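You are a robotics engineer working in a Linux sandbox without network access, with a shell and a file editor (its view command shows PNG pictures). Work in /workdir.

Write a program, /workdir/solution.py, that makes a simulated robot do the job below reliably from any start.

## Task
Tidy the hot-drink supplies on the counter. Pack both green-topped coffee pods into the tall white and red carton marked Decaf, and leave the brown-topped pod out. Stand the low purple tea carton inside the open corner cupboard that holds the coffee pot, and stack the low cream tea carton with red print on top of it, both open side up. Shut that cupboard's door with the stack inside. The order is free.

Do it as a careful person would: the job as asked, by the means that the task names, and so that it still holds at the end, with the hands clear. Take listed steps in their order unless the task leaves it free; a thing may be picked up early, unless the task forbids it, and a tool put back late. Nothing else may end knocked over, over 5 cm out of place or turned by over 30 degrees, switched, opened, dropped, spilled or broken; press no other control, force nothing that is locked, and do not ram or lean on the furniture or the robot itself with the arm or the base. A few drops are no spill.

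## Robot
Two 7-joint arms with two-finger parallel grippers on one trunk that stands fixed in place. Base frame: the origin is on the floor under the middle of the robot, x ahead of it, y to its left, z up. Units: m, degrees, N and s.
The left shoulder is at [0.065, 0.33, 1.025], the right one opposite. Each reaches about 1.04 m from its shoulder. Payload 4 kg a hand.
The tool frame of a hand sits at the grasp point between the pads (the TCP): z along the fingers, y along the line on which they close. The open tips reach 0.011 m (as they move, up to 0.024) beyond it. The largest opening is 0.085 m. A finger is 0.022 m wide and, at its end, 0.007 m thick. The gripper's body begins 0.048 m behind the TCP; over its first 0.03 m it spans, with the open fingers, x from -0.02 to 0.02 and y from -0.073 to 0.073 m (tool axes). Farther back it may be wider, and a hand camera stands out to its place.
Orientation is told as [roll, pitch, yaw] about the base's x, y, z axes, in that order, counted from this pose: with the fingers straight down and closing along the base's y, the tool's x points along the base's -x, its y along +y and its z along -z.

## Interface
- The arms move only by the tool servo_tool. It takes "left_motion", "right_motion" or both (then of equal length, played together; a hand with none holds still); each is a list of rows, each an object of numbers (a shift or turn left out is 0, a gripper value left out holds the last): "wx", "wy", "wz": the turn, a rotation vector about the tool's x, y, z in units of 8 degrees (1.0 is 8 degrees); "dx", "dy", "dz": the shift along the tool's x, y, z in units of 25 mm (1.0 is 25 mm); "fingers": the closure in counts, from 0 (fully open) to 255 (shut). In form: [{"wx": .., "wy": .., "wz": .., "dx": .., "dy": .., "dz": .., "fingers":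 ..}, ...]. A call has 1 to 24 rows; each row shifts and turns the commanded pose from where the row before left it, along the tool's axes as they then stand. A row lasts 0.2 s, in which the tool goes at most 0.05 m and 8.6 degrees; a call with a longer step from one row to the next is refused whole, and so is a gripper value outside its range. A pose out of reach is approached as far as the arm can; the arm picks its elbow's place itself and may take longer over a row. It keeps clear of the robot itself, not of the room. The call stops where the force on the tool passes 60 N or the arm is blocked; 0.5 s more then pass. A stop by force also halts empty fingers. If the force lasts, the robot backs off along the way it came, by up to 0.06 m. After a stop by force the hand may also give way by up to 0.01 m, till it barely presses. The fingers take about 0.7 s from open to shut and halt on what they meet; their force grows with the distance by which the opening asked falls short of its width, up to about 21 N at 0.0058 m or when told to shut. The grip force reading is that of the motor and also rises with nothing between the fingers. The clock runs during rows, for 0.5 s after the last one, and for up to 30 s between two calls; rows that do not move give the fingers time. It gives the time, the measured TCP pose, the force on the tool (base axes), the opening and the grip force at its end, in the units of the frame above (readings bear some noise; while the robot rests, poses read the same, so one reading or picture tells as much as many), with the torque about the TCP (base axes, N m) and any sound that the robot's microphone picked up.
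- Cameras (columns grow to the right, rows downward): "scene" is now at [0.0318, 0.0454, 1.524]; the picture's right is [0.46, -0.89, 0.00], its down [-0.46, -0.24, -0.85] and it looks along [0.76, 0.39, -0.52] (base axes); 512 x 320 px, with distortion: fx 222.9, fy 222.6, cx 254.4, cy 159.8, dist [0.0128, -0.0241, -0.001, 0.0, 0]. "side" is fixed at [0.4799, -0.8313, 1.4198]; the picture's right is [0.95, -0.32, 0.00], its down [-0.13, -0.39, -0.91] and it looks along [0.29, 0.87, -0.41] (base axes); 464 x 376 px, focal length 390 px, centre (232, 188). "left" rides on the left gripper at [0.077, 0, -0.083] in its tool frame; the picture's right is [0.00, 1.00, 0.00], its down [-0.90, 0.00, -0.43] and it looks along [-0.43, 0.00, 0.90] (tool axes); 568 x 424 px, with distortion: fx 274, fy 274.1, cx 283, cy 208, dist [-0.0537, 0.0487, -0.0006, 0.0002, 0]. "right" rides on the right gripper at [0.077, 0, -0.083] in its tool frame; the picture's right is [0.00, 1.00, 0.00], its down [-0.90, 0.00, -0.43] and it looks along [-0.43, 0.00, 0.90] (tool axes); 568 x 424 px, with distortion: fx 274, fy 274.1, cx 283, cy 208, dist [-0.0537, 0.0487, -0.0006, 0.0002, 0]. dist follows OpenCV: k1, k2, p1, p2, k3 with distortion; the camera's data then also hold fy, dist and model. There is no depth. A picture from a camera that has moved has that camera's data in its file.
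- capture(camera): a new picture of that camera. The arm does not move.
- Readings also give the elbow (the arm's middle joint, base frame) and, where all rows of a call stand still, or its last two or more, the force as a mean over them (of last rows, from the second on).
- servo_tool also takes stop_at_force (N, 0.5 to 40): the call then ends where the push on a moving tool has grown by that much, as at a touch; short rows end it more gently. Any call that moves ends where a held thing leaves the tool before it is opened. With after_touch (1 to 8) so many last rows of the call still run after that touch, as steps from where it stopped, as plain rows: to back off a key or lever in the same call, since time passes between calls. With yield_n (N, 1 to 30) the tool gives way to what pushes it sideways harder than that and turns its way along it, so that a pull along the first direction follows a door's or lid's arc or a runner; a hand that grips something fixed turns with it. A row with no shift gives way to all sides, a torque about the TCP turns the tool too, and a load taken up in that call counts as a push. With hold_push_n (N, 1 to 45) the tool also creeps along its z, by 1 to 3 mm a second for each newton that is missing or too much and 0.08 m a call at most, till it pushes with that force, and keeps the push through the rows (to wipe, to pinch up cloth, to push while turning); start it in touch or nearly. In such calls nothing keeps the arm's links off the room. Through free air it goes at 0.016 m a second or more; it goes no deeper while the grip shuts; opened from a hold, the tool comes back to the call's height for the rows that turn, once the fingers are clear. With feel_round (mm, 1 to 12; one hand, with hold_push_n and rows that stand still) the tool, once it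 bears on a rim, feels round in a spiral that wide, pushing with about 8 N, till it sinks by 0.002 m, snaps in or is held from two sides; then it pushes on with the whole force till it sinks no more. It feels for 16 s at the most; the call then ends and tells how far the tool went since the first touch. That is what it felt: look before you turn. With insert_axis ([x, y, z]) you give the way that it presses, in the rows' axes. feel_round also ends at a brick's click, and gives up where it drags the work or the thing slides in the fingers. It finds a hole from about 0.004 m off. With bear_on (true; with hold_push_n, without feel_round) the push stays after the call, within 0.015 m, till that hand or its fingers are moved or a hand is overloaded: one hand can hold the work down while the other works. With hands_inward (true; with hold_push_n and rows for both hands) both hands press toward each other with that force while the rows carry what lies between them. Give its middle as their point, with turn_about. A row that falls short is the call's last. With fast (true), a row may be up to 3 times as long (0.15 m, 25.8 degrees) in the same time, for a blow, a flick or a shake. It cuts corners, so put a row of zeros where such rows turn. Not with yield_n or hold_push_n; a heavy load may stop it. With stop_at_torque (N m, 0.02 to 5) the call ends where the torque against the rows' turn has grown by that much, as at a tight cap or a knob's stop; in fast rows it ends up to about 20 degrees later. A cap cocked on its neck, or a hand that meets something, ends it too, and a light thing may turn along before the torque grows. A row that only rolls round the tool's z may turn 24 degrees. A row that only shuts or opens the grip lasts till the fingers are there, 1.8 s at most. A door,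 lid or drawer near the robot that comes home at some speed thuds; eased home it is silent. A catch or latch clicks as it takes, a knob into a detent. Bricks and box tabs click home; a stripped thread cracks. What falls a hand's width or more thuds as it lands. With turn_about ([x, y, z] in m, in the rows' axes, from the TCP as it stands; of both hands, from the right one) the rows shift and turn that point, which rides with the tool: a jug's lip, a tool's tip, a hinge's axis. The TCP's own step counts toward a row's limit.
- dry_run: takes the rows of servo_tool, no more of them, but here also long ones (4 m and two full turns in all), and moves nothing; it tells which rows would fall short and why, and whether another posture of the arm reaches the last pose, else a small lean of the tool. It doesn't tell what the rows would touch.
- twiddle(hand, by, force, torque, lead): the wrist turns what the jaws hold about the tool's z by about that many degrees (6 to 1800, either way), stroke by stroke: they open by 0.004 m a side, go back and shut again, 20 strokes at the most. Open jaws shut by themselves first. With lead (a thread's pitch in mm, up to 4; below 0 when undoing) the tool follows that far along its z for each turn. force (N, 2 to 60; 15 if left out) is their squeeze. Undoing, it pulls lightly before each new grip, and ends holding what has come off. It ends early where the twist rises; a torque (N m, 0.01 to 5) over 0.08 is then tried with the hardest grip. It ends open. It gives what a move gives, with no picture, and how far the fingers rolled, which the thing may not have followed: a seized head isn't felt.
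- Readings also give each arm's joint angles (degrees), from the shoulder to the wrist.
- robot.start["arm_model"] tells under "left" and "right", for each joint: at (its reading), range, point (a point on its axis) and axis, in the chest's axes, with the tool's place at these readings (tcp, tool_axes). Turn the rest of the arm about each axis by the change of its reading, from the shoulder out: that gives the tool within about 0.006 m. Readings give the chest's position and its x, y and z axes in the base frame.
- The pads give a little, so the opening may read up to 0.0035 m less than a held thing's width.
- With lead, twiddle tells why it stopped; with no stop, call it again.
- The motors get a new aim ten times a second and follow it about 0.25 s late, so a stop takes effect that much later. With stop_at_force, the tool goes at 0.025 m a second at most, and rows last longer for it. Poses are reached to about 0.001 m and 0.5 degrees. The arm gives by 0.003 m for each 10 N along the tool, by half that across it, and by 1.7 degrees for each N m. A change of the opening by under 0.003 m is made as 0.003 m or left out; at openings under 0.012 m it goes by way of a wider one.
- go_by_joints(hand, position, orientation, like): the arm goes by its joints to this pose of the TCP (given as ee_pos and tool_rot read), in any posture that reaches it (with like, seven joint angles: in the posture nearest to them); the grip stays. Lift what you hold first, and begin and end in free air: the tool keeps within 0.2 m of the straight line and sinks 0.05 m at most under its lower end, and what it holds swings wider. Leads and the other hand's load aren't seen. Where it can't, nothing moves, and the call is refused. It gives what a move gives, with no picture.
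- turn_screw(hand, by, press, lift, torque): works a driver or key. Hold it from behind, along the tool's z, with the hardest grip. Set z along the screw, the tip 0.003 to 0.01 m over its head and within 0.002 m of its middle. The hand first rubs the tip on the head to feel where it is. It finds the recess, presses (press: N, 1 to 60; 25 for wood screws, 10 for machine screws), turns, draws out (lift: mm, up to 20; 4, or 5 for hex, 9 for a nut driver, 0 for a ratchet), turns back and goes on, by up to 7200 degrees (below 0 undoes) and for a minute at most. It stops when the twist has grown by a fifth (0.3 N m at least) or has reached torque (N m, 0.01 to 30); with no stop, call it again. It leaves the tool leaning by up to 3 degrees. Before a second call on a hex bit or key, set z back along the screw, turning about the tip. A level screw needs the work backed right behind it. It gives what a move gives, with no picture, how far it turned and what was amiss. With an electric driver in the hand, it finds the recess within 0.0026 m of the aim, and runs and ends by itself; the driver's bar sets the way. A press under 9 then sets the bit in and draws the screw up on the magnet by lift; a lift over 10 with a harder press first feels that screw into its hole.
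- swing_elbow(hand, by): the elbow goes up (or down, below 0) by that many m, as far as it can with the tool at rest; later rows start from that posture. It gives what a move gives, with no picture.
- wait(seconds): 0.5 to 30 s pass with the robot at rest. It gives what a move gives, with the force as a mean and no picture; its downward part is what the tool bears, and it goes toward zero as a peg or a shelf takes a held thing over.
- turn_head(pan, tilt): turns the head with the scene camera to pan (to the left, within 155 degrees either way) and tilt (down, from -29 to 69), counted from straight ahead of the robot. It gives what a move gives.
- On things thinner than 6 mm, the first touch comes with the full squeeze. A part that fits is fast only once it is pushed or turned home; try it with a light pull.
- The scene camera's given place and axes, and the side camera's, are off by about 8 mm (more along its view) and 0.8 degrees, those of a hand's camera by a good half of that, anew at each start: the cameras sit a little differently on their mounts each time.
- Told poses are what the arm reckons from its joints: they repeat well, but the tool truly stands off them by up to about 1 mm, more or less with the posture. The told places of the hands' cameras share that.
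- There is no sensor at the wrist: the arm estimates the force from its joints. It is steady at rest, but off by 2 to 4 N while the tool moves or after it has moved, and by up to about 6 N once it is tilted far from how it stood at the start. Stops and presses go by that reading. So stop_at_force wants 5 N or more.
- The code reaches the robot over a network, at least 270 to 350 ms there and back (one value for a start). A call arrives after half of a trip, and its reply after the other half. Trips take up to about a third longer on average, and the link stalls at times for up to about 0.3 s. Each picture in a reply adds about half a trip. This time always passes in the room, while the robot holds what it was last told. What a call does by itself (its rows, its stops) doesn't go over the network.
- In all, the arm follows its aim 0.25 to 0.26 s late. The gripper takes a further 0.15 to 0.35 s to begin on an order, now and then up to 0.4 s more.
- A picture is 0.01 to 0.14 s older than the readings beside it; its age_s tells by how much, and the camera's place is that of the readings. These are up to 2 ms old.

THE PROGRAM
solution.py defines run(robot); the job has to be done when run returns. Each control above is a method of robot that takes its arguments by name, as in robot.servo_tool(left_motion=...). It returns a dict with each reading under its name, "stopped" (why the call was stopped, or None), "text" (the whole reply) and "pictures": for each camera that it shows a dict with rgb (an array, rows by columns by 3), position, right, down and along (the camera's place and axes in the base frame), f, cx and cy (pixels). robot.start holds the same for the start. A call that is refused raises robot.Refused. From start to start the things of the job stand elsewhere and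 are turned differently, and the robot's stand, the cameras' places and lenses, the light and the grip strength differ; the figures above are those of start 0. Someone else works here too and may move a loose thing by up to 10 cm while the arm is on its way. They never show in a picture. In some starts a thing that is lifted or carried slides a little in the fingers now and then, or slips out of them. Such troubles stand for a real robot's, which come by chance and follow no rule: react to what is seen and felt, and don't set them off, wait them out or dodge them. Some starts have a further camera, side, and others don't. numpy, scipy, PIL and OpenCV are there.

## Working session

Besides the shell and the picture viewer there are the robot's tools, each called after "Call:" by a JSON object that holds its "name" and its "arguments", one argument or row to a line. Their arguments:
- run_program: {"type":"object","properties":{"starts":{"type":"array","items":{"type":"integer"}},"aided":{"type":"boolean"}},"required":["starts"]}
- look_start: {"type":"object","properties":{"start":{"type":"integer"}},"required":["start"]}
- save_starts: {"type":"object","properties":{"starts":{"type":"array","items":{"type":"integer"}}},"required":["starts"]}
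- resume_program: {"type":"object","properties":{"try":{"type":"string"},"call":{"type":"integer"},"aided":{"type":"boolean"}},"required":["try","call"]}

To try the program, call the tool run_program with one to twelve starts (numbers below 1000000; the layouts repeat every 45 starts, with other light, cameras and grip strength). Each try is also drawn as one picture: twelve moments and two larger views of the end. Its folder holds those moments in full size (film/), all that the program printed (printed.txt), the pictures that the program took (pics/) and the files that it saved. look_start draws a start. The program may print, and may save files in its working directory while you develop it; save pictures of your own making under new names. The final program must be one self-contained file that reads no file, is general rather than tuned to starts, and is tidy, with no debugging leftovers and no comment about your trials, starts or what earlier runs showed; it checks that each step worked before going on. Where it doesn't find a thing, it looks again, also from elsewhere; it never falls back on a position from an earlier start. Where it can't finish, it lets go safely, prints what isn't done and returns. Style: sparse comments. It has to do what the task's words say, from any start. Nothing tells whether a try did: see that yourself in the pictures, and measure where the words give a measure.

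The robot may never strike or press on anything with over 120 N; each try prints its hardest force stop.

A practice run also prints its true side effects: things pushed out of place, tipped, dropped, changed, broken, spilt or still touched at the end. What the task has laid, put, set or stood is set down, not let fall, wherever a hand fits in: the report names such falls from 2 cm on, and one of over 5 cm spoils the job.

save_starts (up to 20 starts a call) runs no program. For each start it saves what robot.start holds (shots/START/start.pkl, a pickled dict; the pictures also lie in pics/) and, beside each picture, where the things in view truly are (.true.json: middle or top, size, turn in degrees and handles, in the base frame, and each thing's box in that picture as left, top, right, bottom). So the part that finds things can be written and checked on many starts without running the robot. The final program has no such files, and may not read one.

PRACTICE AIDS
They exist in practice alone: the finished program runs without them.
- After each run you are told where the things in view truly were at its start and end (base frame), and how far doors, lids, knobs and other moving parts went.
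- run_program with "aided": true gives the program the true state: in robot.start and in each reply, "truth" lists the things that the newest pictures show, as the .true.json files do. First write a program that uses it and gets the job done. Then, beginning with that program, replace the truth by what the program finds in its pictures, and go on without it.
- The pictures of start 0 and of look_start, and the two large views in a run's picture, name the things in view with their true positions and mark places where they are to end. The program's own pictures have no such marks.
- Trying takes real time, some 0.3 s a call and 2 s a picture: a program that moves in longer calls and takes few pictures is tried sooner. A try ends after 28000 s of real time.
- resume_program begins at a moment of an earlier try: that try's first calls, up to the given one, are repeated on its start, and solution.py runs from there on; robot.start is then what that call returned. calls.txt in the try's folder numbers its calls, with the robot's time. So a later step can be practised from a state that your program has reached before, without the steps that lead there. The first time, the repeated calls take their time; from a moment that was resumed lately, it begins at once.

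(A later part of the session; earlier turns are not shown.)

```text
[161 t523 r2192] door seen 0.0
Done.
[162 t529 r2200] end

start 4: the program ran to its end; ended at 581 s after 180 calls; force stops 0; side effects: none; picture: runs/020_start4/film.png
truly, at the start (base frame, m): decaf coffee pod middle [0.549, 0.021, 0.91], turned -46.0 degrees; coffee pod box middle [0.901, -0.222, 0.965], turned -51.0 degrees; decaf coffee pod middle [0.582, -0.116, 0.91], turned -32.0 degrees; tea box middle [0.781, 0.05, 0.929], turned 49.0 degrees; appliance garage top [0.757, 0.775, 0.91], turned -45.0 degrees; tea box middle [0.643, 0.073, 0.929], turned -95.0 degrees; appliance garage door middle [0.338, 0.635, 1.098], turned to 95.0 degrees (shut 0.0, open 95.0); microwave start button middle [0.325, 0.597, 1.385], slid to -0.0 (shut 0.0, open 0.002); microwave stop button middle [0.281, 0.597, 1.385], slid to -0.0 (shut 0.0, open 0.002)
truly, at the end (base frame, m): decaf coffee pod middle [0.904, -0.224, 0.953], turned 169.0 degrees; coffee pod box middle [0.901, -0.222, 0.965], turned -51.0 degrees; decaf coffee pod middle [0.898, -0.212, 0.913], turned -78.0 degrees; tea box middle [0.734, 0.681, 0.947], turned 46.0 degrees; appliance garage top [0.757, 0.775, 0.91], turned -45.0 degrees; tea box middle [0.734, 0.68, 1.028], turned 45.0 degrees; appliance garage door middle [0.616, 0.633, 1.098], turned to -0.0 degrees (shut 0.0, open 95.0); microwave start button middle [0.325, 0.597, 1.385], slid to -0.0 (shut 0.0, open 0.002); microwave stop button middle [0.281, 0.597, 1.385], slid to -0.0 (shut 0.0, open 0.002); microwave door middle [0.024, 0.613, 1.5], turned to 0.0 degrees (shut 0.0, open 100.0)
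truly, parts that move: appliance garage door turns from 0 (shut) to 95 (open) degrees: 95 at the start, -0 to 95 on the way, -0 at the end; microwave start button slides from 0 (shut) to 2 (open) mm: -0 at the start, -0 to -0 on the way, -0 at the end; microwave stop button slides from 0 (shut) to 2 (open) mm: -0 at the start, -0 to -0 on the way, -0 at the end; utensil cabinet top drawer slides from 0 (shut) to 390 (open) mm: 0 at the start, 0 to 0 on the way, 0 at the end; microwave door turns from 0 (shut) to 100 (open) degrees: 0 at the start, 0 to 0 on the way, 0 at the end; corner cabinet drawer slides from 0 (shut) to 380 (open) mm: 0 at the start, 0 to 0 on the way, 0 at the end; utensil cabinet middle drawer slides from 0 (shut) to 390 (open) mm: 0 at the start, 0 to 0 on the way, 0 at the end; gas range front left knob turns from 0 (shut) to 160 (open) degrees: 0 at the start, 0 to 0 on the way, 0 at the end
5 t202 r1081]    hold s0.31 e[0 2 1] F18 slid 1 turned 0
[65 t202 r1081]    low merit decaf 0.0 e[-2  2  0]1
[65 t202 r1081]    follow decaf m0.0 e[-2  2  0]1 
[67 t208 r1097]    descend None
[68 t208 r1101]    hold s0.31 e[1 1 1] F18 slid 1 turned 0
[68 t208 r1101]    low merit decaf 1.2 e[-2  2  0]1
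[68 t208 r1101]    follow decaf m1.2 e[-2  2  0]1 
[69 t211 r1107]    heard thud
[72 t216 r1117]    follow decaf m3.8 e[-2  2  0]-0 
[72 t216 r1119] move purple carton OnWorktop left 60 0.04 1.16
[78 t236 r1397]    follow purple m3.7 e[1 0 0]-0 
[80 t269 r1448]    follow purple m2.9 e[1 0 0]-0 
[82 t274 r1457]    follow purple m2.0 e[1 0 0]-0 
[83 t276 r1462]    squeeze 0.0032 33.0
[85 t279 r1472]    hold s0.27 e[ 1  0 -1]-0 F33 slid 3 turned 0
[87 t285 r1495]    hold s0.24 e[1 1 0]-0 F32 slid 2 turned 0
[89 t288 r1507]    hold s0.24 e[ 1  1 -1]0 F32 slid 2 turned 0
[91 t294 r1521]    descend 1
[95 t300 r1534]    follow purple m3.0 e[0 0 0]0 
[95 t300 r1534] move purple carton OnShelf left 46 0.085 0.45
[98 t310 r1553]    follow purple m6.8 e[0 0 0]0 
[100 t313 r1561]    follow purple m5.5 e[0 0 0]0 
[102 t318 r1570]    follow purple m4.0 e[0 0 0]0 
[106 t325 r1585]    squeeze 0.0636 21.9
[108 t327 r1593]    hold s0.42 e[ 0 -1 -5]-1 F22 slid 5 turned 2
[110 t333 r1610]    hold s0.41 e[ 0 -1 -6]0 F22 slid 5 turned 2
[112 t339 r1627]    hold s0.37 e[ 0 -2 -6]-0 F22 slid 4 turned 2
[114 t345 r1642]    descend -7
[118 t353 r1657]    follow purple m7.7 e[ 0 -1  2]-1 
[118 t353 r1659] move cream carton OnPurple left 39 0.085 0.43
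[121 t363 r1676]    follow cream m5.1 e[2 1 0]-0 
[123 t367 r1683]    follow cream m5.9 e[2 1 0]-0 
[125 t371 r1690]    follow cream m3.7 e[2 1 0]-0 
[128 t378 r1701]    squeeze 0.0648 14.4
[130 t380 r1708]    hold s0.46 e[1 1 0]0 F14 slid 1 turned 0
[133 t391 r1737]    hold s0.34 e[-2  0 -1]-0 F14 slid 1 turned 0
[135 t396 r1748]    hold s0.36 e[-2  2 -1]-0 F14 slid 2 turned 1
[136 t401 r1756]    follow purple m6.0 e[-1 -1  2]-1 
[138 t406 r1768]    hold s0.36 e[-2  0 -2]0 F14 slid 1 turned 1
[140 t411 r1777]    descend -1
[144 t419 r1789]    follow cream m6.7 e[-2  0 -1]0 
[166 t522 r2133] stock 9 views; decaf [ 0.44 -0.5   0.96] e[0 2 0]-1; purple [0.27 0.4  0.95] e[ 0 -4  2]-2; cream [0.27 0.4  1.03] e[ 1  2 -1]0; brown [ 0.17 -0.53  0.91] e[1 1 0]
[167 t530 r2146] door left [0.   0.65 0.   1.2  0.  ]
[175 t566 r2216]    heard click
[176 t568 r2221] door at 0.0
[179 t574 r2232] door seen 0.008726646259971648
Done.
[180 t580 r2242] end

start 6: the program ran to its end; ended at 528 s after 162 calls; force stops 0; side effects: none; picture: runs/020_start6/film.png
truly, at the start (base frame, m): decaf coffee pod middle [0.598, -0.13, 0.91], turned 54.0 degrees; coffee pod box middle [0.809, -0.061, 0.965], turned -172.0 degrees; decaf coffee pod middle [0.718, -0.285, 0.91], turned 92.0 degrees; tea box middle [0.808, 0.074, 0.929], turned -83.0 degrees; appliance garage top [0.757, 0.824, 0.91], turned -45.0 degrees; tea box middle [0.593, 0.199, 0.929], turned -39.0 degrees; appliance garage door middle [0.338, 0.685, 1.098], turned to 95.0 degrees (shut 0.0, open 95.0); microwave start button middle [0.326, 0.647, 1.385], slid to -0.0 (shut 0.0, open 0.002); microwave stop button middle [0.282, 0.647, 1.385], slid to -0.0 (shut 0.0, open 0.002)
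truly, at the end (base frame, m): decaf coffee pod middle [0.798, -0.062, 0.913], turned 50.0 degrees; coffee pod box middle [0.81, -0.061, 0.965], turned -172.0 degrees; decaf coffee pod middle [0.8, -0.07, 0.953], turned -176.0 degrees; tea box middle [0.733, 0.726, 0.947], turned 45.0 degrees; appliance garage top [0.757, 0.824, 0.91], turned -45.0 degrees; tea box middle [0.734, 0.724, 1.028], turned 44.0 degrees; appliance garage door middle [0.616, 0.683, 1.098], turned to -0.0 degrees (shut 0.0, open 95.0); microwave start button middle [0.326, 0.647, 1.385], slid to -0.0 (shut 0.0, open 0.002); microwave stop button middle [0.282, 0.647, 1.385], slid to -0.0 (shut 0.0, open 0.002)
truly, parts that move: appliance garage door turns from 0 (shut) to 95 (open) degrees: 95 at the start, -0 to 95 on the way, -0 at the end; microwave start button slides from 0 (shut) to 2 (open) mm: -0 at the start, -0 to -0 on the way, -0 at the end; microwave stop button slides from 0 (shut) to 2 (open) mm: -0 at the start, -0 to -0 on the way, -0 at the end; utensil cabinet top drawer slides from 0 (shut) to 390 (open) mm: 0 at the start, 0 to 0 on the way, 0 at the end; gas range front left knob turns from 0 (shut) to 160 (open) degrees: 0 at the start, 0 to 0 on the way, 0 at the end; corner cabinet drawer slides from 0 (shut) to 380 (open) mm: 0 at the start, 0 to 0 on the way, 0 at the end; utensil cabinet middle drawer slides from 0 (shut) to 390 (open) mm: 0 at the start, 0 to 0 on the way, 0 at the end; microwave door turns from 0 (shut) to 100 (open) degrees: 0 at the start, 0 to 0 on the way, 0 at the end
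6 r885]    follow decaf m3.6 e[1 1 0]-1 
[43 t172 r898]    descend None
[44 t172 r900]    hold s0.45 e[0 1 1] F19 slid 1 turned 0
[44 t172 r901]    follow decaf m2.9 e[1 1 0]-1 
[45 t175 r905]    heard thud
[48 t179 r915]    follow decaf m4.8 e[0 1 0]-1 
[48 t179 r916] move green pod IntoDecaf left 28 0.078 0.28
[51 t186 r929]    follow green m8.4 e[0 0 0] 
[53 t189 r935]    follow green m6.6 e[0 0 0] 
[55 t193 r946]    follow green m5.9 e[0 0 0] 
[58 t199 r958]    squeeze 0.0481 18.9
[60 t201 r965]    hold s0.47 e[0 1 1] F18 slid 1 turned 0
[62 t207 r980]    hold s0.49 e[0 1 0] F18 slid 1 turned 0
[62 t207 r980]    follow decaf m2.4 e[1 1 0]-1 
[64 t211 r992]    hold s0.43 e[0 0 2] F19 slid 1 turned 0
[64 t211 r992]    follow decaf m3.5 e[1 1 0]-1 
[66 t217 r1006]    descend None
[67 t217 r1008]    hold s0.44 e[-1  0  1] F19 slid 1 turned 0
[67 t217 r1008]    follow decaf m2.6 e[1 1 0]-1 
[68 t220 r1014]    heard thud
[71 t224 r1024]    follow decaf m4.6 e[0 1 0]-1 
[71 t224 r1025] move purple carton OnShelf left 32 0.085 1.08
[75 t238 r1054]    follow purple m5.4 e[0 0 0]0 
[77 t241 r1060]    follow purple m7.5 e[0 0 0]0 
[79 t245 r1068]    follow purple m4.6 e[0 0 0]0 
[83 t253 r1085]    squeeze 0.0635 18.3
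[85 t255 r1094]    hold s0.44 e[ 0  0 -2]0 F18 slid 2 turned 0
[88 t296 r1425]    hold s0.30 e[ 0  0 -2]-0 F18 slid 3 turned 0
[90 t302 r1443]    hold s0.29 e[ 1  1 -3]0 F18 slid 4 turned 0
[92 t307 r1460]    descend -5
[96 t314 r1477]    follow purple m7.5 e[ 0 -1  2]-1 
[96 t314 r1478] move cream carton OnPurple left 39 0.085 0.35
[98 t321 r1491]    follow cream m7.7 e[1 2 0]1 
[100 t324 r1497]    follow cream m7.3 e[1 2 0]1 
[102 t328 r1505]    follow cream m4.2 e[1 2 0]1 
[105 t333 r1519]    squeeze 0.0647 10.8
[107 t335 r1527]    hold s0.49 e[ 1  2 -3]1 F10 slid 3 turned 1
[115 t353 r1576]    hold s0.39 e[-1  2 -2]0 F10 slid 3 turned 1
[117 t357 r1588]    hold s0.40 e[-1  1 -2]0 F11 slid 3 turned 1
[118 t361 r1596]    follow purple m6.9 e[ 0 -2  2]-1 
[120 t366 r1609]    hold s0.39 e[-1  1 -2]1 F11 slid 4 turned 1
[122 t371 r1623]    descend -3
[126 t378 r1637]    follow cream m7.0 e[-1  0 -1]0 
[148 t443 r1944] stock 9 views; decaf [ 0.35 -0.39  0.96] e[0 0 0]-1; purple [0.27 0.4  0.95] e[-1 -2  2]1; cream [0.27 0.4  1.03] e[ 1  1 -1]0; brown [ 0.34 -0.53  0.91] e[ 0 -1  0]
[149 t477 r1987] door left [0.   0.65 0.   1.2  0.  ]
[157 t514 r2052]    heard click
[158 t517 r2056] door at 0.0
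[161 t522 r2066] door seen 0.0
Done.
[162 t527 r2072] end

start 7: the program did not end by itself; ended at 108 s after 28 calls; force stops 0; side effects: none; picture: runs/020_start7/film.png
truly, at the start (base frame, m): decaf coffee pod middle [0.518, 0.048, 0.91], turned -103.0 degrees; coffee pod box middle [0.838, -0.107, 0.965], turned -29.0 degrees; decaf coffee pod middle [0.703, -0.117, 0.91], turned 60.0 degrees; tea box middle [0.771, 0.093, 0.929], turned -48.0 degrees; appliance garage top [0.757, 0.724, 0.91], turned -45.0 degrees; tea box middle [0.602, 0.159, 0.929], turned 85.0 degrees; appliance garage door middle [0.338, 0.585, 1.098], turned to 95.0 degrees (shut 0.0, open 95.0); microwave start button middle [0.326, 0.547, 1.385], slid to -0.0 (shut 0.0, open 0.002); microwave stop button middle [0.282, 0.547, 1.385], slid to -0.0 (shut 0.0, open 0.002); microwave time dial middle [0.304, 0.538, 1.507], turned to 0.0 degrees (shut 0.0, open 330.0)
truly, at the end (base frame, m): decaf coffee pod middle [0.518, 0.048, 0.91], turned -103.0 degrees; coffee pod box middle [0.838, -0.107, 0.965], turned -29.0 degrees; decaf coffee pod middle [0.703, -0.117, 0.91], turned 60.0 degrees; tea box middle [0.771, 0.093, 0.929], turned -48.0 degrees; appliance garage top [0.757, 0.724, 0.91], turned -45.0 degrees; tea box middle [0.602, 0.159, 0.929], turned 85.0 degrees; appliance garage door middle [0.338, 0.585, 1.098], turned to 95.0 degrees (shut 0.0, open 95.0); dark roast coffee pod middle [0.708, -0.222, 0.91], turned -90.0 degrees; utensil cabinet top drawer middle [0.664, -0.138, 0.763], slid to 0.0 (shut 0.0, open 0.39)
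truly, parts that move: appliance garage door turns from 0 (shut) to 95 (open) degrees: 95 at the start, 95 to 95 on the way, 95 at the end; microwave start button slides from 0 (shut) to 2 (open) mm: -0 at the start, -0 to -0 on the way, -0 at the end; microwave stop button slides from 0 (shut) to 2 (open) mm: -0 at the start, -0 to -0 on the way, -0 at the end; microwave time dial turns from 0 (shut) to 330 (open) degrees: 0 at the start, 0 to 0 on the way, 0 at the end; corner cabinet drawer slides from 0 (shut) to 380 (open) mm: 0 at the start, 0 to 0 on the way, 0 at the end; utensil cabinet top drawer slides from 0 (shut) to 390 (open) mm: 0 at the start, 0 to 0 on the way, 0 at the end; microwave door turns from 0 (shut) to 100 (open) degrees: 0 at the start, 0 to 0 on the way, 0 at the end; gas range front left knob turns from 0 (shut) to 160 (open) degrees: 0 at the start, 0 to 0 on the way, 0 at the end
[19 t57 r161] room e [ 4. -4.] -0.0
[24 t76 r215] room e [7. 4.] -1.0
[24 t76 r244] stock 9 views; decaf [ 0.38 -0.34  0.96] e[1 0 0]0; purple [ 0.31 -0.14  0.93] e[1 1 0]0; cream [ 0.14 -0.07  0.93] e[0 1 0]-0; brown [ 0.26 -0.45  0.91] e[1 0 0]; green [ 0.25 -0.35  0.91] e[1 0 0]; green [ 0.06 -0.19  0.91] e[1 0 0]
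[24 t76 r247] move green pod IntoDecaf left 20 0.078 0.52

start 9: the simulator could not run this start; take another

start 10: the program ran to its end; ended at 555 s after 164 calls; force stops 0; side effects: none; picture: runs/020_start10/film.png
truly, at the start (base frame, m): decaf coffee pod middle [0.532, -0.032, 0.91], turned -34.0 degrees; coffee pod box middle [0.84, -0.283, 0.965], turned 133.0 degrees; decaf coffee pod middle [0.619, -0.303, 0.91], turned 42.0 degrees; tea box middle [0.814, -0.06, 0.929], turned -18.0 degrees; appliance garage top [0.757, 0.825, 0.91], turned -45.0 degrees; tea box middle [0.576, 0.269, 0.929], turned 146.0 degrees; appliance garage door middle [0.338, 0.685, 1.098], turned to 95.0 degrees (shut 0.0, open 95.0); microwave stop button middle [0.281, 0.647, 1.385], slid to -0.0 (shut 0.0, open 0.002)
truly, at the end (base frame, m): decaf coffee pod middle [0.845, -0.276, 0.952], turned -136.0 degrees; coffee pod box middle [0.84, -0.283, 0.965], turned 133.0 degrees; decaf coffee pod middle [0.834, -0.274, 0.913], turned -10.0 degrees; tea box middle [0.733, 0.726, 0.947], turned 45.0 degrees; appliance garage top [0.757, 0.825, 0.91], turned -45.0 degrees; tea box middle [0.732, 0.725, 1.028], turned -134.0 degrees; appliance garage door middle [0.616, 0.683, 1.098], turned to -0.0 degrees (shut 0.0, open 95.0); microwave stop button middle [0.281, 0.647, 1.385], slid to -0.0 (shut 0.0, open 0.002)
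truly, parts that move: appliance garage door turns from 0 (shut) to 95 (open) degrees: 95 at the start, -0 to 95 on the way, -0 at the end; microwave stop button slides from 0 (shut) to 2 (open) mm: -0 at the start, -0 to -0 on the way, -0 at the end; utensil cabinet top drawer slides from 0 (shut) to 390 (open) mm: 0 at the start, 0 to 0 on the way, 0 at the end; gas range front left knob turns from 0 (shut) to 160 (open) degrees: 0 at the start, 0 to 0 on the way, 0 at the end; corner cabinet drawer slides from 0 (shut) to 380 (open) mm: 0 at the start, 0 to 0 on the way, 0 at the end; gas range back left knob turns from 0 (shut) to 160 (open) degrees: 0 at the start, 0 to 0 on the way, 0 at the end; utensil cabinet middle drawer slides from 0 (shut) to 390 (open) mm: 0 at the start, 0 to 0 on the way, 0 at the end; baking cabinet drawer slides from 0 (shut) to 390 (open) mm: 0 at the start, 0 to 0 on the way, 0 at the end
193 r974]    descend None
[46 t193 r977]    hold s0.33 e[1 0 2] F18 slid 2 turned 0
[46 t193 r977]    follow decaf m1.7 e[0 0 0]0 
[47 t196 r983]    heard thud
[50 t200 r993]    follow decaf m4.3 e[1 0 0]0 
[50 t200 r994] move green pod IntoDecaf right 60 0.078 0.28
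[53 t208 r1010]    follow green m6.6 e[ 1 -1  0] 
[55 t211 r1017]    follow green m6.8 e[ 1 -1  0] 
[57 t216 r1026]    follow green m4.5 e[ 1 -1  0] 
[61 t223 r1042]    squeeze 0.0483 19.1
[63 t225 r1051]    hold s0.33 e[0 0 1] F19 slid 0 turned 0
[65 t232 r1070]    hold s0.32 e[ 0 -1  0] F19 slid 0 turned 0
[65 t232 r1071]    follow decaf m4.1 e[1 0 0]0 
[67 t237 r1083]    hold s0.31 e[ 1 -1  0] F18 slid 1 turned 0
[67 t237 r1322]    follow decaf m2.0 e[1 0 0]0 
[69 t272 r1401]    descend None
[70 t272 r1403]    hold s0.29 e[0 0 1] F19 slid 1 turned 0
[70 t272 r1404]    follow decaf m1.6 e[1 0 0]0 
[71 t275 r1411]    heard thud
[74 t279 r1422]    follow decaf m3.9 e[1 0 0]0 
[74 t279 r1423] move purple carton OnShelf left 55 0.085 0.38
[78 t295 r1449]    follow purple m6.2 e[ 0 -2  0]-0 
[80 t297 r1455]    follow purple m5.0 e[ 0 -2  0]-0 
[82 t302 r1462]    follow purple m4.5 e[ 0 -2  0]-0 
[86 t309 r1478]    squeeze 0.0645 11.1
[88 t311 r1487]    hold s0.45 e[ 0 -1 -3]-1 F12 slid 3 turned 1
[91 t321 r1516]    hold s0.35 e[ 2 -1 -3]-1 F12 slid 3 turned 1
[93 t327 r1533]    hold s0.33 e[ 2  0 -3]-0 F12 slid 2 turned 1
[95 t332 r1548]    descend -5
[99 t339 r1562]    follow purple m7.7 e[ 0 -2  2]-0 
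[99 t339 r1563] move cream carton OnPurple left 39 0.085 0.55
[101 t348 r1578]    follow cream m5.4 e[-1 -1  0]-0 
[103 t350 r1582]    follow cream m5.9 e[-1 -1  0]-0 
[105 t354 r1590]    follow cream m3.2 e[-1 -1  0]-0 
[109 t362 r1604]    squeeze 0.0648 14.7
[111 t364 r1611]    hold s0.50 e[ 0 -1  0]-0 F14 slid 1 turned 0
[113 t371 r1629]    hold s0.40 e[ 0 -1  0]-1 F15 slid 1 turned 0
[115 t376 r1640]    hold s0.43 e[ 1 -1 -1]-0 F15 slid 2 turned 0
[116 t380 r1648]    follow purple m5.9 e[ 0 -2  2]0 
[118 t385 r1661]    hold s0.39 e[ 1 -1 -1]0 F15 slid 2 turned 0
[120 t390 r1672]    descend -1
[124 t397 r1685]    follow cream m8.2 e[ 1  0 -1]-0 
[147 t492 r2009] stock 9 views; decaf [ 0.38 -0.61  0.96] e[ 2 -1  0]0; purple [0.27 0.4  0.95] e[-1 -3  2]1; cream [0.27 0.4  1.03] e[ 2  2 -1]-0; brown [ 0.25 -0.6   0.91] e[1 0 0]
[148 t498 r2019] door left [0.   0.65 0.   1.2  0.  ]
[159 t538 r2087]    heard click
[160 t540 r2091] door at 0.0
[163 t545 r2099] door seen 0.0
Done.
[164 t555 r2114] end

start 11: the program ran to its end; ended at 697 s after 232 calls; force stops 0; side effects: none; picture: runs/020_start11/film.png
truly, at the start (base frame, m): decaf coffee pod middle [0.605, -0.221, 0.91], turned 51.0 degrees; coffee pod box middle [0.765, -0.075, 0.965], turned -80.0 degrees; decaf coffee pod middle [0.573, -0.309, 0.91], turned -135.0 degrees; tea box middle [0.904, 0.038, 0.929], turned -25.0 degrees; appliance garage top [0.757, 0.775, 0.91], turned -45.0 degrees; tea box middle [0.809, 0.215, 0.929], turned -90.0 degrees; appliance garage door middle [0.338, 0.635, 1.098], turned to 95.0 degrees (shut 0.0, open 95.0); microwave stop button middle [0.281, 0.597, 1.385], slid to -0.0 (shut 0.0, open 0.002); microwave start button middle [0.325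, 0.597, 1.385], slid to -0.0 (shut 0.0, open 0.002)
truly, at the end (base frame, m): decaf coffee pod middle [0.761, -0.078, 0.913], turned 113.0 degrees; coffee pod box middle [0.765, -0.075, 0.965], turned -80.0 degrees; decaf coffee pod middle [0.766, -0.079, 0.952], turned -88.0 degrees; tea box middle [0.733, 0.678, 0.947], turned 45.0 degrees; appliance garage top [0.757, 0.775, 0.91], turned -45.0 degrees; tea box middle [0.733, 0.676, 1.028], turned -136.0 degrees; appliance garage door middle [0.547, 0.586, 1.098], turned to 25.5 degrees (shut 0.0, open 95.0); microwave start button middle [0.325, 0.597, 1.385], slid to -0.0 (shut 0.0, open 0.002); microwave stop button middle [0.281, 0.597, 1.385], slid to -0.0 (shut 0.0, open 0.002); microwave door middle [0.024, 0.613, 1.5], turned to -0.0 degrees (shut 0.0, open 100.0)
truly, parts that move: appliance garage door turns from 0 (shut) to 95 (open) degrees: 95 at the start, 25.5 to 95 on the way, 25.5 at the end; microwave stop button slides from 0 (shut) to 2 (open) mm: -0 at the start, -0 to -0 on the way, -0 at the end; microwave start button slides from 0 (shut) to 2 (open) mm: -0 at the start, -0 to -0 on the way, -0 at the end; utensil cabinet top drawer slides from 0 (shut) to 390 (open) mm: 0 at the start, 0 to 0 on the way, 0 at the end; microwave door turns from 0 (shut) to 100 (open) degrees: 0 at the start, 0 to 0 on the way, -0 at the end; gas range front left knob turns from 0 (shut) to 160 (open) degrees: 0 at the start, 0 to 0 on the way, 0 at the end; corner cabinet drawer slides from 0 (shut) to 380 (open) mm: 0 at the start, 0 to 0 on the way, 0 at the end; utensil cabinet middle drawer slides from 0 (shut) to 390 (open) mm: 0 at the start, 0 to 0 on the way, 0 at the end
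is now the measured one
[108 t323 r1518] stock 9 views; decaf [ 0.3  -0.35  0.96] e[0 1 0]1; cream [ 0.35 -0.06  0.93] e[1 1 0]-0; brown [ 0.25 -0.49  0.91] e[0 1 0]; purple [0.19 0.12 0.93] e[0 0 0]0
[108 t323 r1519] move purple carton OnShelf left 46 0.085 0.16
[110 t333 r1538]    follow purple m7.3 e[-1  0  0]0 
[112 t336 r1544]    follow purple m5.2 e[-1  0  0]0 
[114 t340 r1553]    follow purple m4.3 e[-1  0  0]0 
[117 t347 r1567]    squeeze 0.064 12.3
[119 t349 r1574]    hold s0.41 e[-1 -1 -4]1 F13 slid 4 turned 2
[121 t353 r1586]    hold s0.42 e[-1 -1 -4]0 F13 slid 4 turned 2
[123 t359 r1603]    hold s0.40 e[-1  0 -5]0 F12 slid 4 turned 2
[125 t365 r1618]    descend -7
[129 t372 r1635]    follow purple m7.0 e[-2 -1  2]0 
[129 t372 r1637] move cream carton OnWorktop left 60 0.04 1.15
[132 t381 r1652]    follow cream m3.6 e[1 0 0]-0 
[134 t384 r1658]    follow cream m5.0 e[1 0 0]-0 
[136 t388 r1665]    follow cream m4.4 e[1 0 0]-0 
[137 t391 r1669]    squeeze 0.0031 35.6
[139 t393 r1678]    hold s0.37 e[2 0 1]0 F36 slid 1 turned 0
the cream carton has shifted in the fingers
[145 t410 r1718]    descend -7
[171 t515 r2073] stock 9 views; decaf [ 0.3  -0.35  0.96] e[1 1 0]0; brown [ 0.25 -0.49  0.91] e[0 1 0]; purple [0.27 0.4  0.95] e[-2 -1  2]-1; cream [ 0.16 -0.02  0.93] e[-1  0  0]0
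[171 t515 r2074] move cream carton OnPurple left 39 0.085 0.12
[173 t527 r2090]    follow cream m7.6 e[-1  0  0]1 
[175 t529 r2095]    follow cream m7.0 e[-1  0  0]1 
[177 t534 r2101]    follow cream m3.4 e[-1  0  0]1 
[180 t539 r2110]    squeeze 0.0644 17.2
[182 t541 r2116]    hold s0.44 e[-1  0  0]0 F17 slid 1 turned 0
[184 t547 r2129]    hold s0.40 e[-1  0 -2]0 F17 slid 1 turned 0
[186 t551 r2138]    hold s0.37 e[ 0  0 -2]0 F17 slid 2 turned 0
[187 t555 r2146]    follow purple m6.1 e[-1 -2  2]-1 
[189 t559 r2157]    hold s0.38 e[ 0  0 -2]0 F17 slid 2 turned 0
[191 t565 r2169]    descend -2
[195 t572 r2182]    follow cream m8.3 e[ 0  0 -1]0 
[218 t633 r2290] stock 9 views; decaf [ 0.3  -0.35  0.96] e[0 1 0]0; brown [ 0.25 -0.49  0.91] e[0 1 0]; purple [0.27 0.4  0.95] e[-4 -3  2]0; cream [0.27 0.4  1.03] e[ 0  2 -1]0
[219 t640 r2303] door left [0.   0.65 0.   1.2  0.  ]
the left arm was stopped (left hand): the arm was blocked (upper arm on something outside); the commanded pose is now the measured one
[224 t657 r2333] door seen None
[225 t662 r2345] door left [0.   0.65 0.   1.2  0.  ]
Not done: the cupboard's door is not shut
[232 t696 r2414] CUT
[232 t696 r2414] end
```

```bash
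cd /workdir; cat src/d1_body.py src/d2_scene.py src/f_goals.py
```

```text
class Body:
    """The robot's controls, with the latest readings."""

    def __init__(self, robot):
        self.robot = robot
        self.readings = dict(robot.start)
        self.arms = {hand: Arm(robot.start, hand) for hand in HANDS}
        self.asked = dict.fromkeys(HANDS, FULL_OPENING)
        self.sounds = ""

    def call(self, control, **arguments):
        reply = getattr(self.robot, control)(**arguments)
        self.readings.update(reply)
        self.sounds += str(reply.get("heard") or "")
        return reply

    def pose(self, hand):
        turned = Rotation.from_euler("xyz", self.readings[hand + "_tool_rot"], degrees=True)
        return Pose(self.readings[hand + "_ee_pos"], turned.as_matrix() @ FINGERS_DOWN)

    def posture(self, hand):
        return np.radians(self.readings[hand + "_joint angles"])

    def opening(self, hand):
        return self.readings[hand + "_opening"]

    def grip_force(self, hand):
        return self.readings[hand + "_finger_force"]

    def follow(self, hand, poses, **options):
        """One row to each pose; tells why the arm was stopped, if it was."""
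        rows, last = [], self.pose(hand)
        for pose in poses:
            step = last.inv() * pose
            values = np.r_[step.p / 0.025, np.degrees(rotvec_of(step.R)) / 8]
            rows.append(dict(zip(("dx", "dy", "dz", "wx", "wy", "wz"), map(float, values))))
            last = pose
        for first in range(0, len(rows), 24):
            stopped = self.call("servo_tool", **{hand + "_motion": rows[first:first + 24]}, **options)["stopped"]
            if stopped:
                return stopped
        return None

    def glide(self, hand, goal, step=0.015, **options):
        return self.follow(hand, self.pose(hand).steps_to(goal, step, 0.08), **options)

    def swing(self, hand, q, splits=3):
        """Goes straight in joint space, in halves where the whole way is refused."""
        pose = self.arms[hand].pose(q)
        angles = Rotation.from_matrix(pose.R @ FINGERS_DOWN).as_euler("xyz", degrees=True)
        try:
            stopped = self.call("go_by_joints", hand=hand, position=pose.p.tolist(), orientation=angles.tolist(),
                                like=np.degrees(q).tolist())["stopped"]
        except self.robot.Refused as refusal:
            stopped = f"{refusal}; nothing moved"
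        if stopped and "nothing moved" in stopped and splits:
            return self.swing(hand, (self.posture(hand) + q) / 2, splits - 1) or self.swing(hand, q, splits - 1)
        return stopped

    def set_jaws(self, hand, opening):
        if opening != self.asked[hand]:
            counts = np.interp(opening, (0, FULL_OPENING), (255, 0))
            self.call("servo_tool", **{hand + "_motion": [{"fingers": int(round(counts))}]})
            self.asked[hand] = opening


class Scene:
    """What the cameras have shown of the room and of the loose things in it."""

    def __init__(self, body):
        self.body, self.calibration = body, Calibration()
        self.room = self.finder = None
        self.things, self.unknown = [], []

    def views(self, pictures):
        body = self.body
        balls = np.vstack([body.arms[hand].balls(body.posture(hand), body.opening(hand)) for hand in HANDS])
        return [View(camera, picture, self.calibration.mount(camera), balls) for camera, picture in pictures.items()]

    def look(self, camera):
        view = self.views({camera: self.body.call("capture", camera=camera)["pictures"][camera]})[0]
        if self.finder and sum(other.camera == camera for other in self.calibration.views) < 4:
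            self.calibration.add([view], self.room)
        return view

    def locate_room(self, views):
        cupboard, score = fit_cupboard(views, guess_cupboard(views), 0.03)
        self.room = Room(cupboard)
        self.unknown = [block(self.room.worktop, (0, 0.6), (-0.73, 0.1), (0.8, 1.05))]
        return score > 0.13

    def settle_room(self, views):
        """Calibrates the cameras on these views and fits the furniture anew."""
        self.calibration.add([view for view in views if view.camera in HANDS], self.room)
        self.room = Room(fit_cupboard(self.calibration.views, [self.room.cupboard], 0.025)[0])
        self.finder = Finder(self.room)

    def lose(self, thing):
        """Keeps the arms away from where a thing may have fallen, until it is found again."""
        self.things.remove(thing)
        self.unknown.append(post((*thing.pose.p[:2], COUNTER_Z), 0.12, thing.size[2] + 0.005))

    def all(self, kind):
        return [thing for thing in self.things if thing.kind == kind]

    def find(self, kind):
        return next(iter(self.all(kind)), None)

    def besides(self, thing):
        return [other for other in self.things if other is not thing]

    def on_shelf(self, carton):
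        corners = self.room.cupboard.inv()(carton.pose(SHAPES[carton.kind].points))
        return corners[:, 0].min() > 0.008 and corners[:, 2].min() > SHELF_Z - 0.01

    @staticmethod
    def stacked(upper, lower):
        offset = lower.pose.inv() * upper.pose
        return (abs(offset.p - TEA_SIZE[2] * UP) < (0.02, 0.011, 0.01)).all() and abs(wrap(offset.yaw, np.pi)) < 0.15

    def seek(self, kind, views, others, region=None, tumbled=False):
        finds = [self.finder.search(kind, views, others, region, tumbled)]
        if kind == "cream" and self.find("purple"):
            finds.append(self.finder.refit(Thing(kind, self.find("purple").pose.shifted(TEA_SIZE[2] * UP)), views, others))
        found, merit = max(finds, key=lambda find: find[1])
        return found if merit > SURE else None

    def take_stock(self, views, pods_out):
        """Finds every thing afresh; pods_out is the number of green pods that should be lying about."""
        self.finder.granite.learn(views)
        fits = [self.finder.refit(thing, views, self.besides(thing)) for thing in self.things]
        self.things = [thing for thing, merit in fits if merit > SURE]
        for kind, wanted in (("decaf", 1), ("purple", 1), ("cream", 1), ("brown", 1), ("green", 2)):
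            for _ in range(wanted - len(self.all(kind))):
                found = self.seek(kind, views, self.things)
                if not found and kind == "green" and len(self.all(kind)) < pods_out and self.find("brown"):
                    found = self.seek(kind, views, self.things, tumbled=True)
                if not found:
                    break
                self.things.append(found)
        self.unknown = []

    def relocate(self, views, thing):
        """The pose at or near the known one at which the views show the thing best, and its merit."""
        others = self.besides(thing)
        found, merit = self.finder.refit(thing, views, others, 0.35)
        if merit < 3 * SURE:
            elsewhere, better = self.finder.search(thing.kind, views, others, (thing.pose.p, 0.14), not thing.upright)
            if better > max(2 * SURE, merit + SURE):
                return elsewhere.pose, better
        return found.pose, merit

    def follow_up(self, views, thing, refine=True):
        """Checks a thing that the next step depends on; tells whether it has been moved."""
        pose, merit = self.relocate(views, thing)
        if merit < -0.3 * SURE:
            self.lose(thing)
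            raise Failed(f"the {thing.name} is no longer where it was")
        moved = merit > SURE and pose.gap(thing.pose)[0] > 0.012
        if moved or refine and merit > SURE:
            thing.pose = pose
        return moved

    def watch(self, views, *skipped):
        """Tells whether any of the other things that are in plain sight has been moved."""
        moved = False
        for thing in self.things:
            plain = thing not in skipped and self.finder.unobstructed(thing, views, self.besides(thing), 0.5)
            if plain and self.finder.refit(thing, plain, self.besides(thing), 0.35)[1] < -0.3 * SURE:
                pose, merit = self.relocate(views, thing)
                if merit > 2 * SURE:
                    thing.pose, moved = pose, True
        return moved

    def door_angle(self, views):
        """The angle at which the door's outer face fits the views best, or None if it fits nowhere."""
        angles = np.radians(np.arange(0, 100, 0.5))
        doors = [self.room.door(angle) for angle in angles]
        scores = door_wire().scores(views, np.array([door.p for door in doors]), np.array([door.R for door in doors]), 1.5)
        return angles[scores.argmax()] if scores.max() > 0.2 else None

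    def stray_pod(self, views):
        """A green pod that lies on the Decaf carton's rim or next to it."""
        top = self.find("decaf").top
        on_rim, merit = max((self.finder.refit(Thing("green", Pose(top + z * UP, np.eye(3))), views, []) for z in (0.005, 0.02)),
                            key=lambda find: find[1])
        return on_rim if merit > 2.5 * SURE else self.seek("green", views, self.things, (top, 0.2))


class Goal:
    """Where a thing is to be let go. Its poses run: stand-off, above the spot, at it, hand withdrawn."""
    support, rests, hidden, jaws, stand_off = None, True, False, FULL_OPENING, 0.02

    def __init__(self, scene, centre):
        self.scene, self.centre = scene, centre

    @property
    def frame(self):
        return self.support.pose if self.support else self.scene.room.cupboard

    def within_reach(self, arm):
        return np.linalg.norm(self.centre - arm.shoulder) < 1.1

    def poses(self, tool):
        ahead = ahead_of(tool)
        return [tool.shifted(0.04 * UP - self.stand_off * ahead), tool.shifted(0.028 * UP), tool,
                tool.shifted(0.065 * UP - 0.02 * ahead)]


class IntoDecaf(Goal):
    rests, jaws, stand_off = False, 0.062, 0.11

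    def __init__(self, scene):
        self.support = scene.find("decaf")
        super().__init__(scene, self.support.top)

    def spots(self, pod):
        return [(Pose(self.support.top + 0.002 * UP, turn(UP * yaw) @ pod.pose.R), 0)
                for yaw in np.radians(np.arange(0, 360, 20))]

    def poses(self, tool):
        fingers, ahead = hand_balls(POD_SIZE[0])[-4:], ahead_of(tool)
        tool = tool.shifted(max(0, self.centre[2] + 0.003 - (tool(fingers[:, :3])[:, 2] - fingers[:, 3]).min()) * UP)
        return [tool.shifted(0.06 * UP - self.stand_off * ahead), tool.shifted(0.045 * UP), tool,
                tool.shifted(0.06 * UP - 0.02 * ahead)]


class OnShelf(Goal):
    stand_off = 0.19

    def __init__(self, scene, headings):
        super().__init__(scene, scene.room.cupboard((*STACK_SPOT, SHELF_Z + TEA_SIZE[2] / 2)))
        self.headings = headings

    def spots(self, carton):
        return [(Pose(self.centre, self.scene.room.cupboard.R @ turn(UP * (swerve + end))), abs(swerve))
                for swerve in self.headings for end in (0, np.pi)]


class OnPurple(Goal):
    hidden, stand_off = True, 0.19

    def __init__(self, scene):
        self.support = scene.find("purple")
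        super().__init__(scene, self.support.top)

    def spots(self, carton):
        return [(self.support.pose * Pose.flat(0, 0, end, TEA_SIZE[2]), 0) for end in (0, np.pi)]


class OnWorktop(Goal):
    def __init__(self, scene, choices):
        super().__init__(scene, choices[0][0].p)
        self.choices = choices

    def within_reach(self, arm):
        return True

    def spots(self, thing):
        turns = np.radians((0, 90, 180, 270) if thing.is_pod else (0, 180))
        tilt = thing.pose.R if thing.is_pod else np.eye(3)
        return [(Pose(spot.p, spot.R @ turn(UP * angle) @ tilt), cost) for spot, cost in self.choices for angle in turns]
```

```bash
cd /workdir; free -m; for s in 26 1 7; do echo == $s; ls runs/020_start$s; tail -n 5 runs/020_start$s/printed.txt | cut -c1-300; tail -n 3 runs/020_start$s/calls.txt | cut -c1-300; done; dmesg 2>/dev/null | tail -5; ls runs | tail -15; cat /sys/fs/cgroup/memory.max /sys/fs/cgroup/memory.events 2>/dev/null; df -h /workdir
```

```text
               total        used        free      shared  buff/cache   available
Mem:            3984         364        3386          13         457        3619
Swap:              0           0           0
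== 26
calls.txt
film
film.png
pics
printed.txt
solution.py
[129 t420 r1766]    hold s0.21 e[0 1 2]-1 tilt3 F35 slid 1 turned 2
[131 t423 r1773]    hold s0.21 e[0 0 2]-1 tilt3 F35 slid 2 turned 3
[134 t430 r1786]    descend 5
[138 t435 r1795]    follow purple m4.3 e[1 0 0]0 
[138 t435 r1796] move purple carton OnShelf left 39 0.085 0.48
137 434.8 s servo_tool
138 435.3 s capture
139 438.7 s servo_tool
== 1
calls.txt
film
film.png
pics
printed.txt
solution.py
[44 t123 r862]    hold s0.46 e[-1 -1  1] F17 slid 1 turned 0
[44 t123 r863]    follow decaf m1.4 e[20 -1  0]2 MOVED
the decaf carton has been moved
[49 t141 r911]    descend 59
[74 t208 r1059] stock 9 views; decaf [ 0.44 -0.27  0.96] e[ 0 -1  0]-0; purple [ 0.42 -0.09  0.93] e[ 0 -2  0]-1; cream [ 0.19 -0.23  0.93] e[-1 -1  0]0; brown [ 0.24 -0.57  0.91] e[-1 -1  0]; green [ 0.08 -0.46  0.91] e[-1 -1  0]
74 208.5 s capture
75 221.8 s servo_tool
76 222.5 s capture
== 7
calls.txt
film
film.png
pics
printed.txt
solution.py
[19 t57 r161] room e [ 4. -4.] -0.0
[24 t76 r215] room e [7. 4.] -1.0
[24 t76 r244] stock 9 views; decaf [ 0.38 -0.34  0.96] e[1 0 0]0; purple [ 0.31 -0.14  0.93] e[1 1 0]0; cream [ 0.14 -0.07  0.93] e[0 1 0]-0; brown [ 0.26 -0.45  0.91] e[1 0 0]; green [ 0.25 -0.35  0.91] e[1 0 0]; green [ 0.06 -0.19  0.91] e[1 0 0]
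[24 t76 r247] move green pod IntoDecaf left 20 0.078 0.52
26 105.5 s servo_tool
27 107.4 s servo_tool
28 107.8 s capture
019_start40
019_start5
019_start8
020_start1
020_start10
020_start11
020_start14
020_start2
020_start26
020_start3
020_start4
020_start5
020_start6
020_start7
020_start9
Filesystem      Size  Used Avail Use% Mounted on
/dev/vda        252G  4.1G   78G   6% /
```

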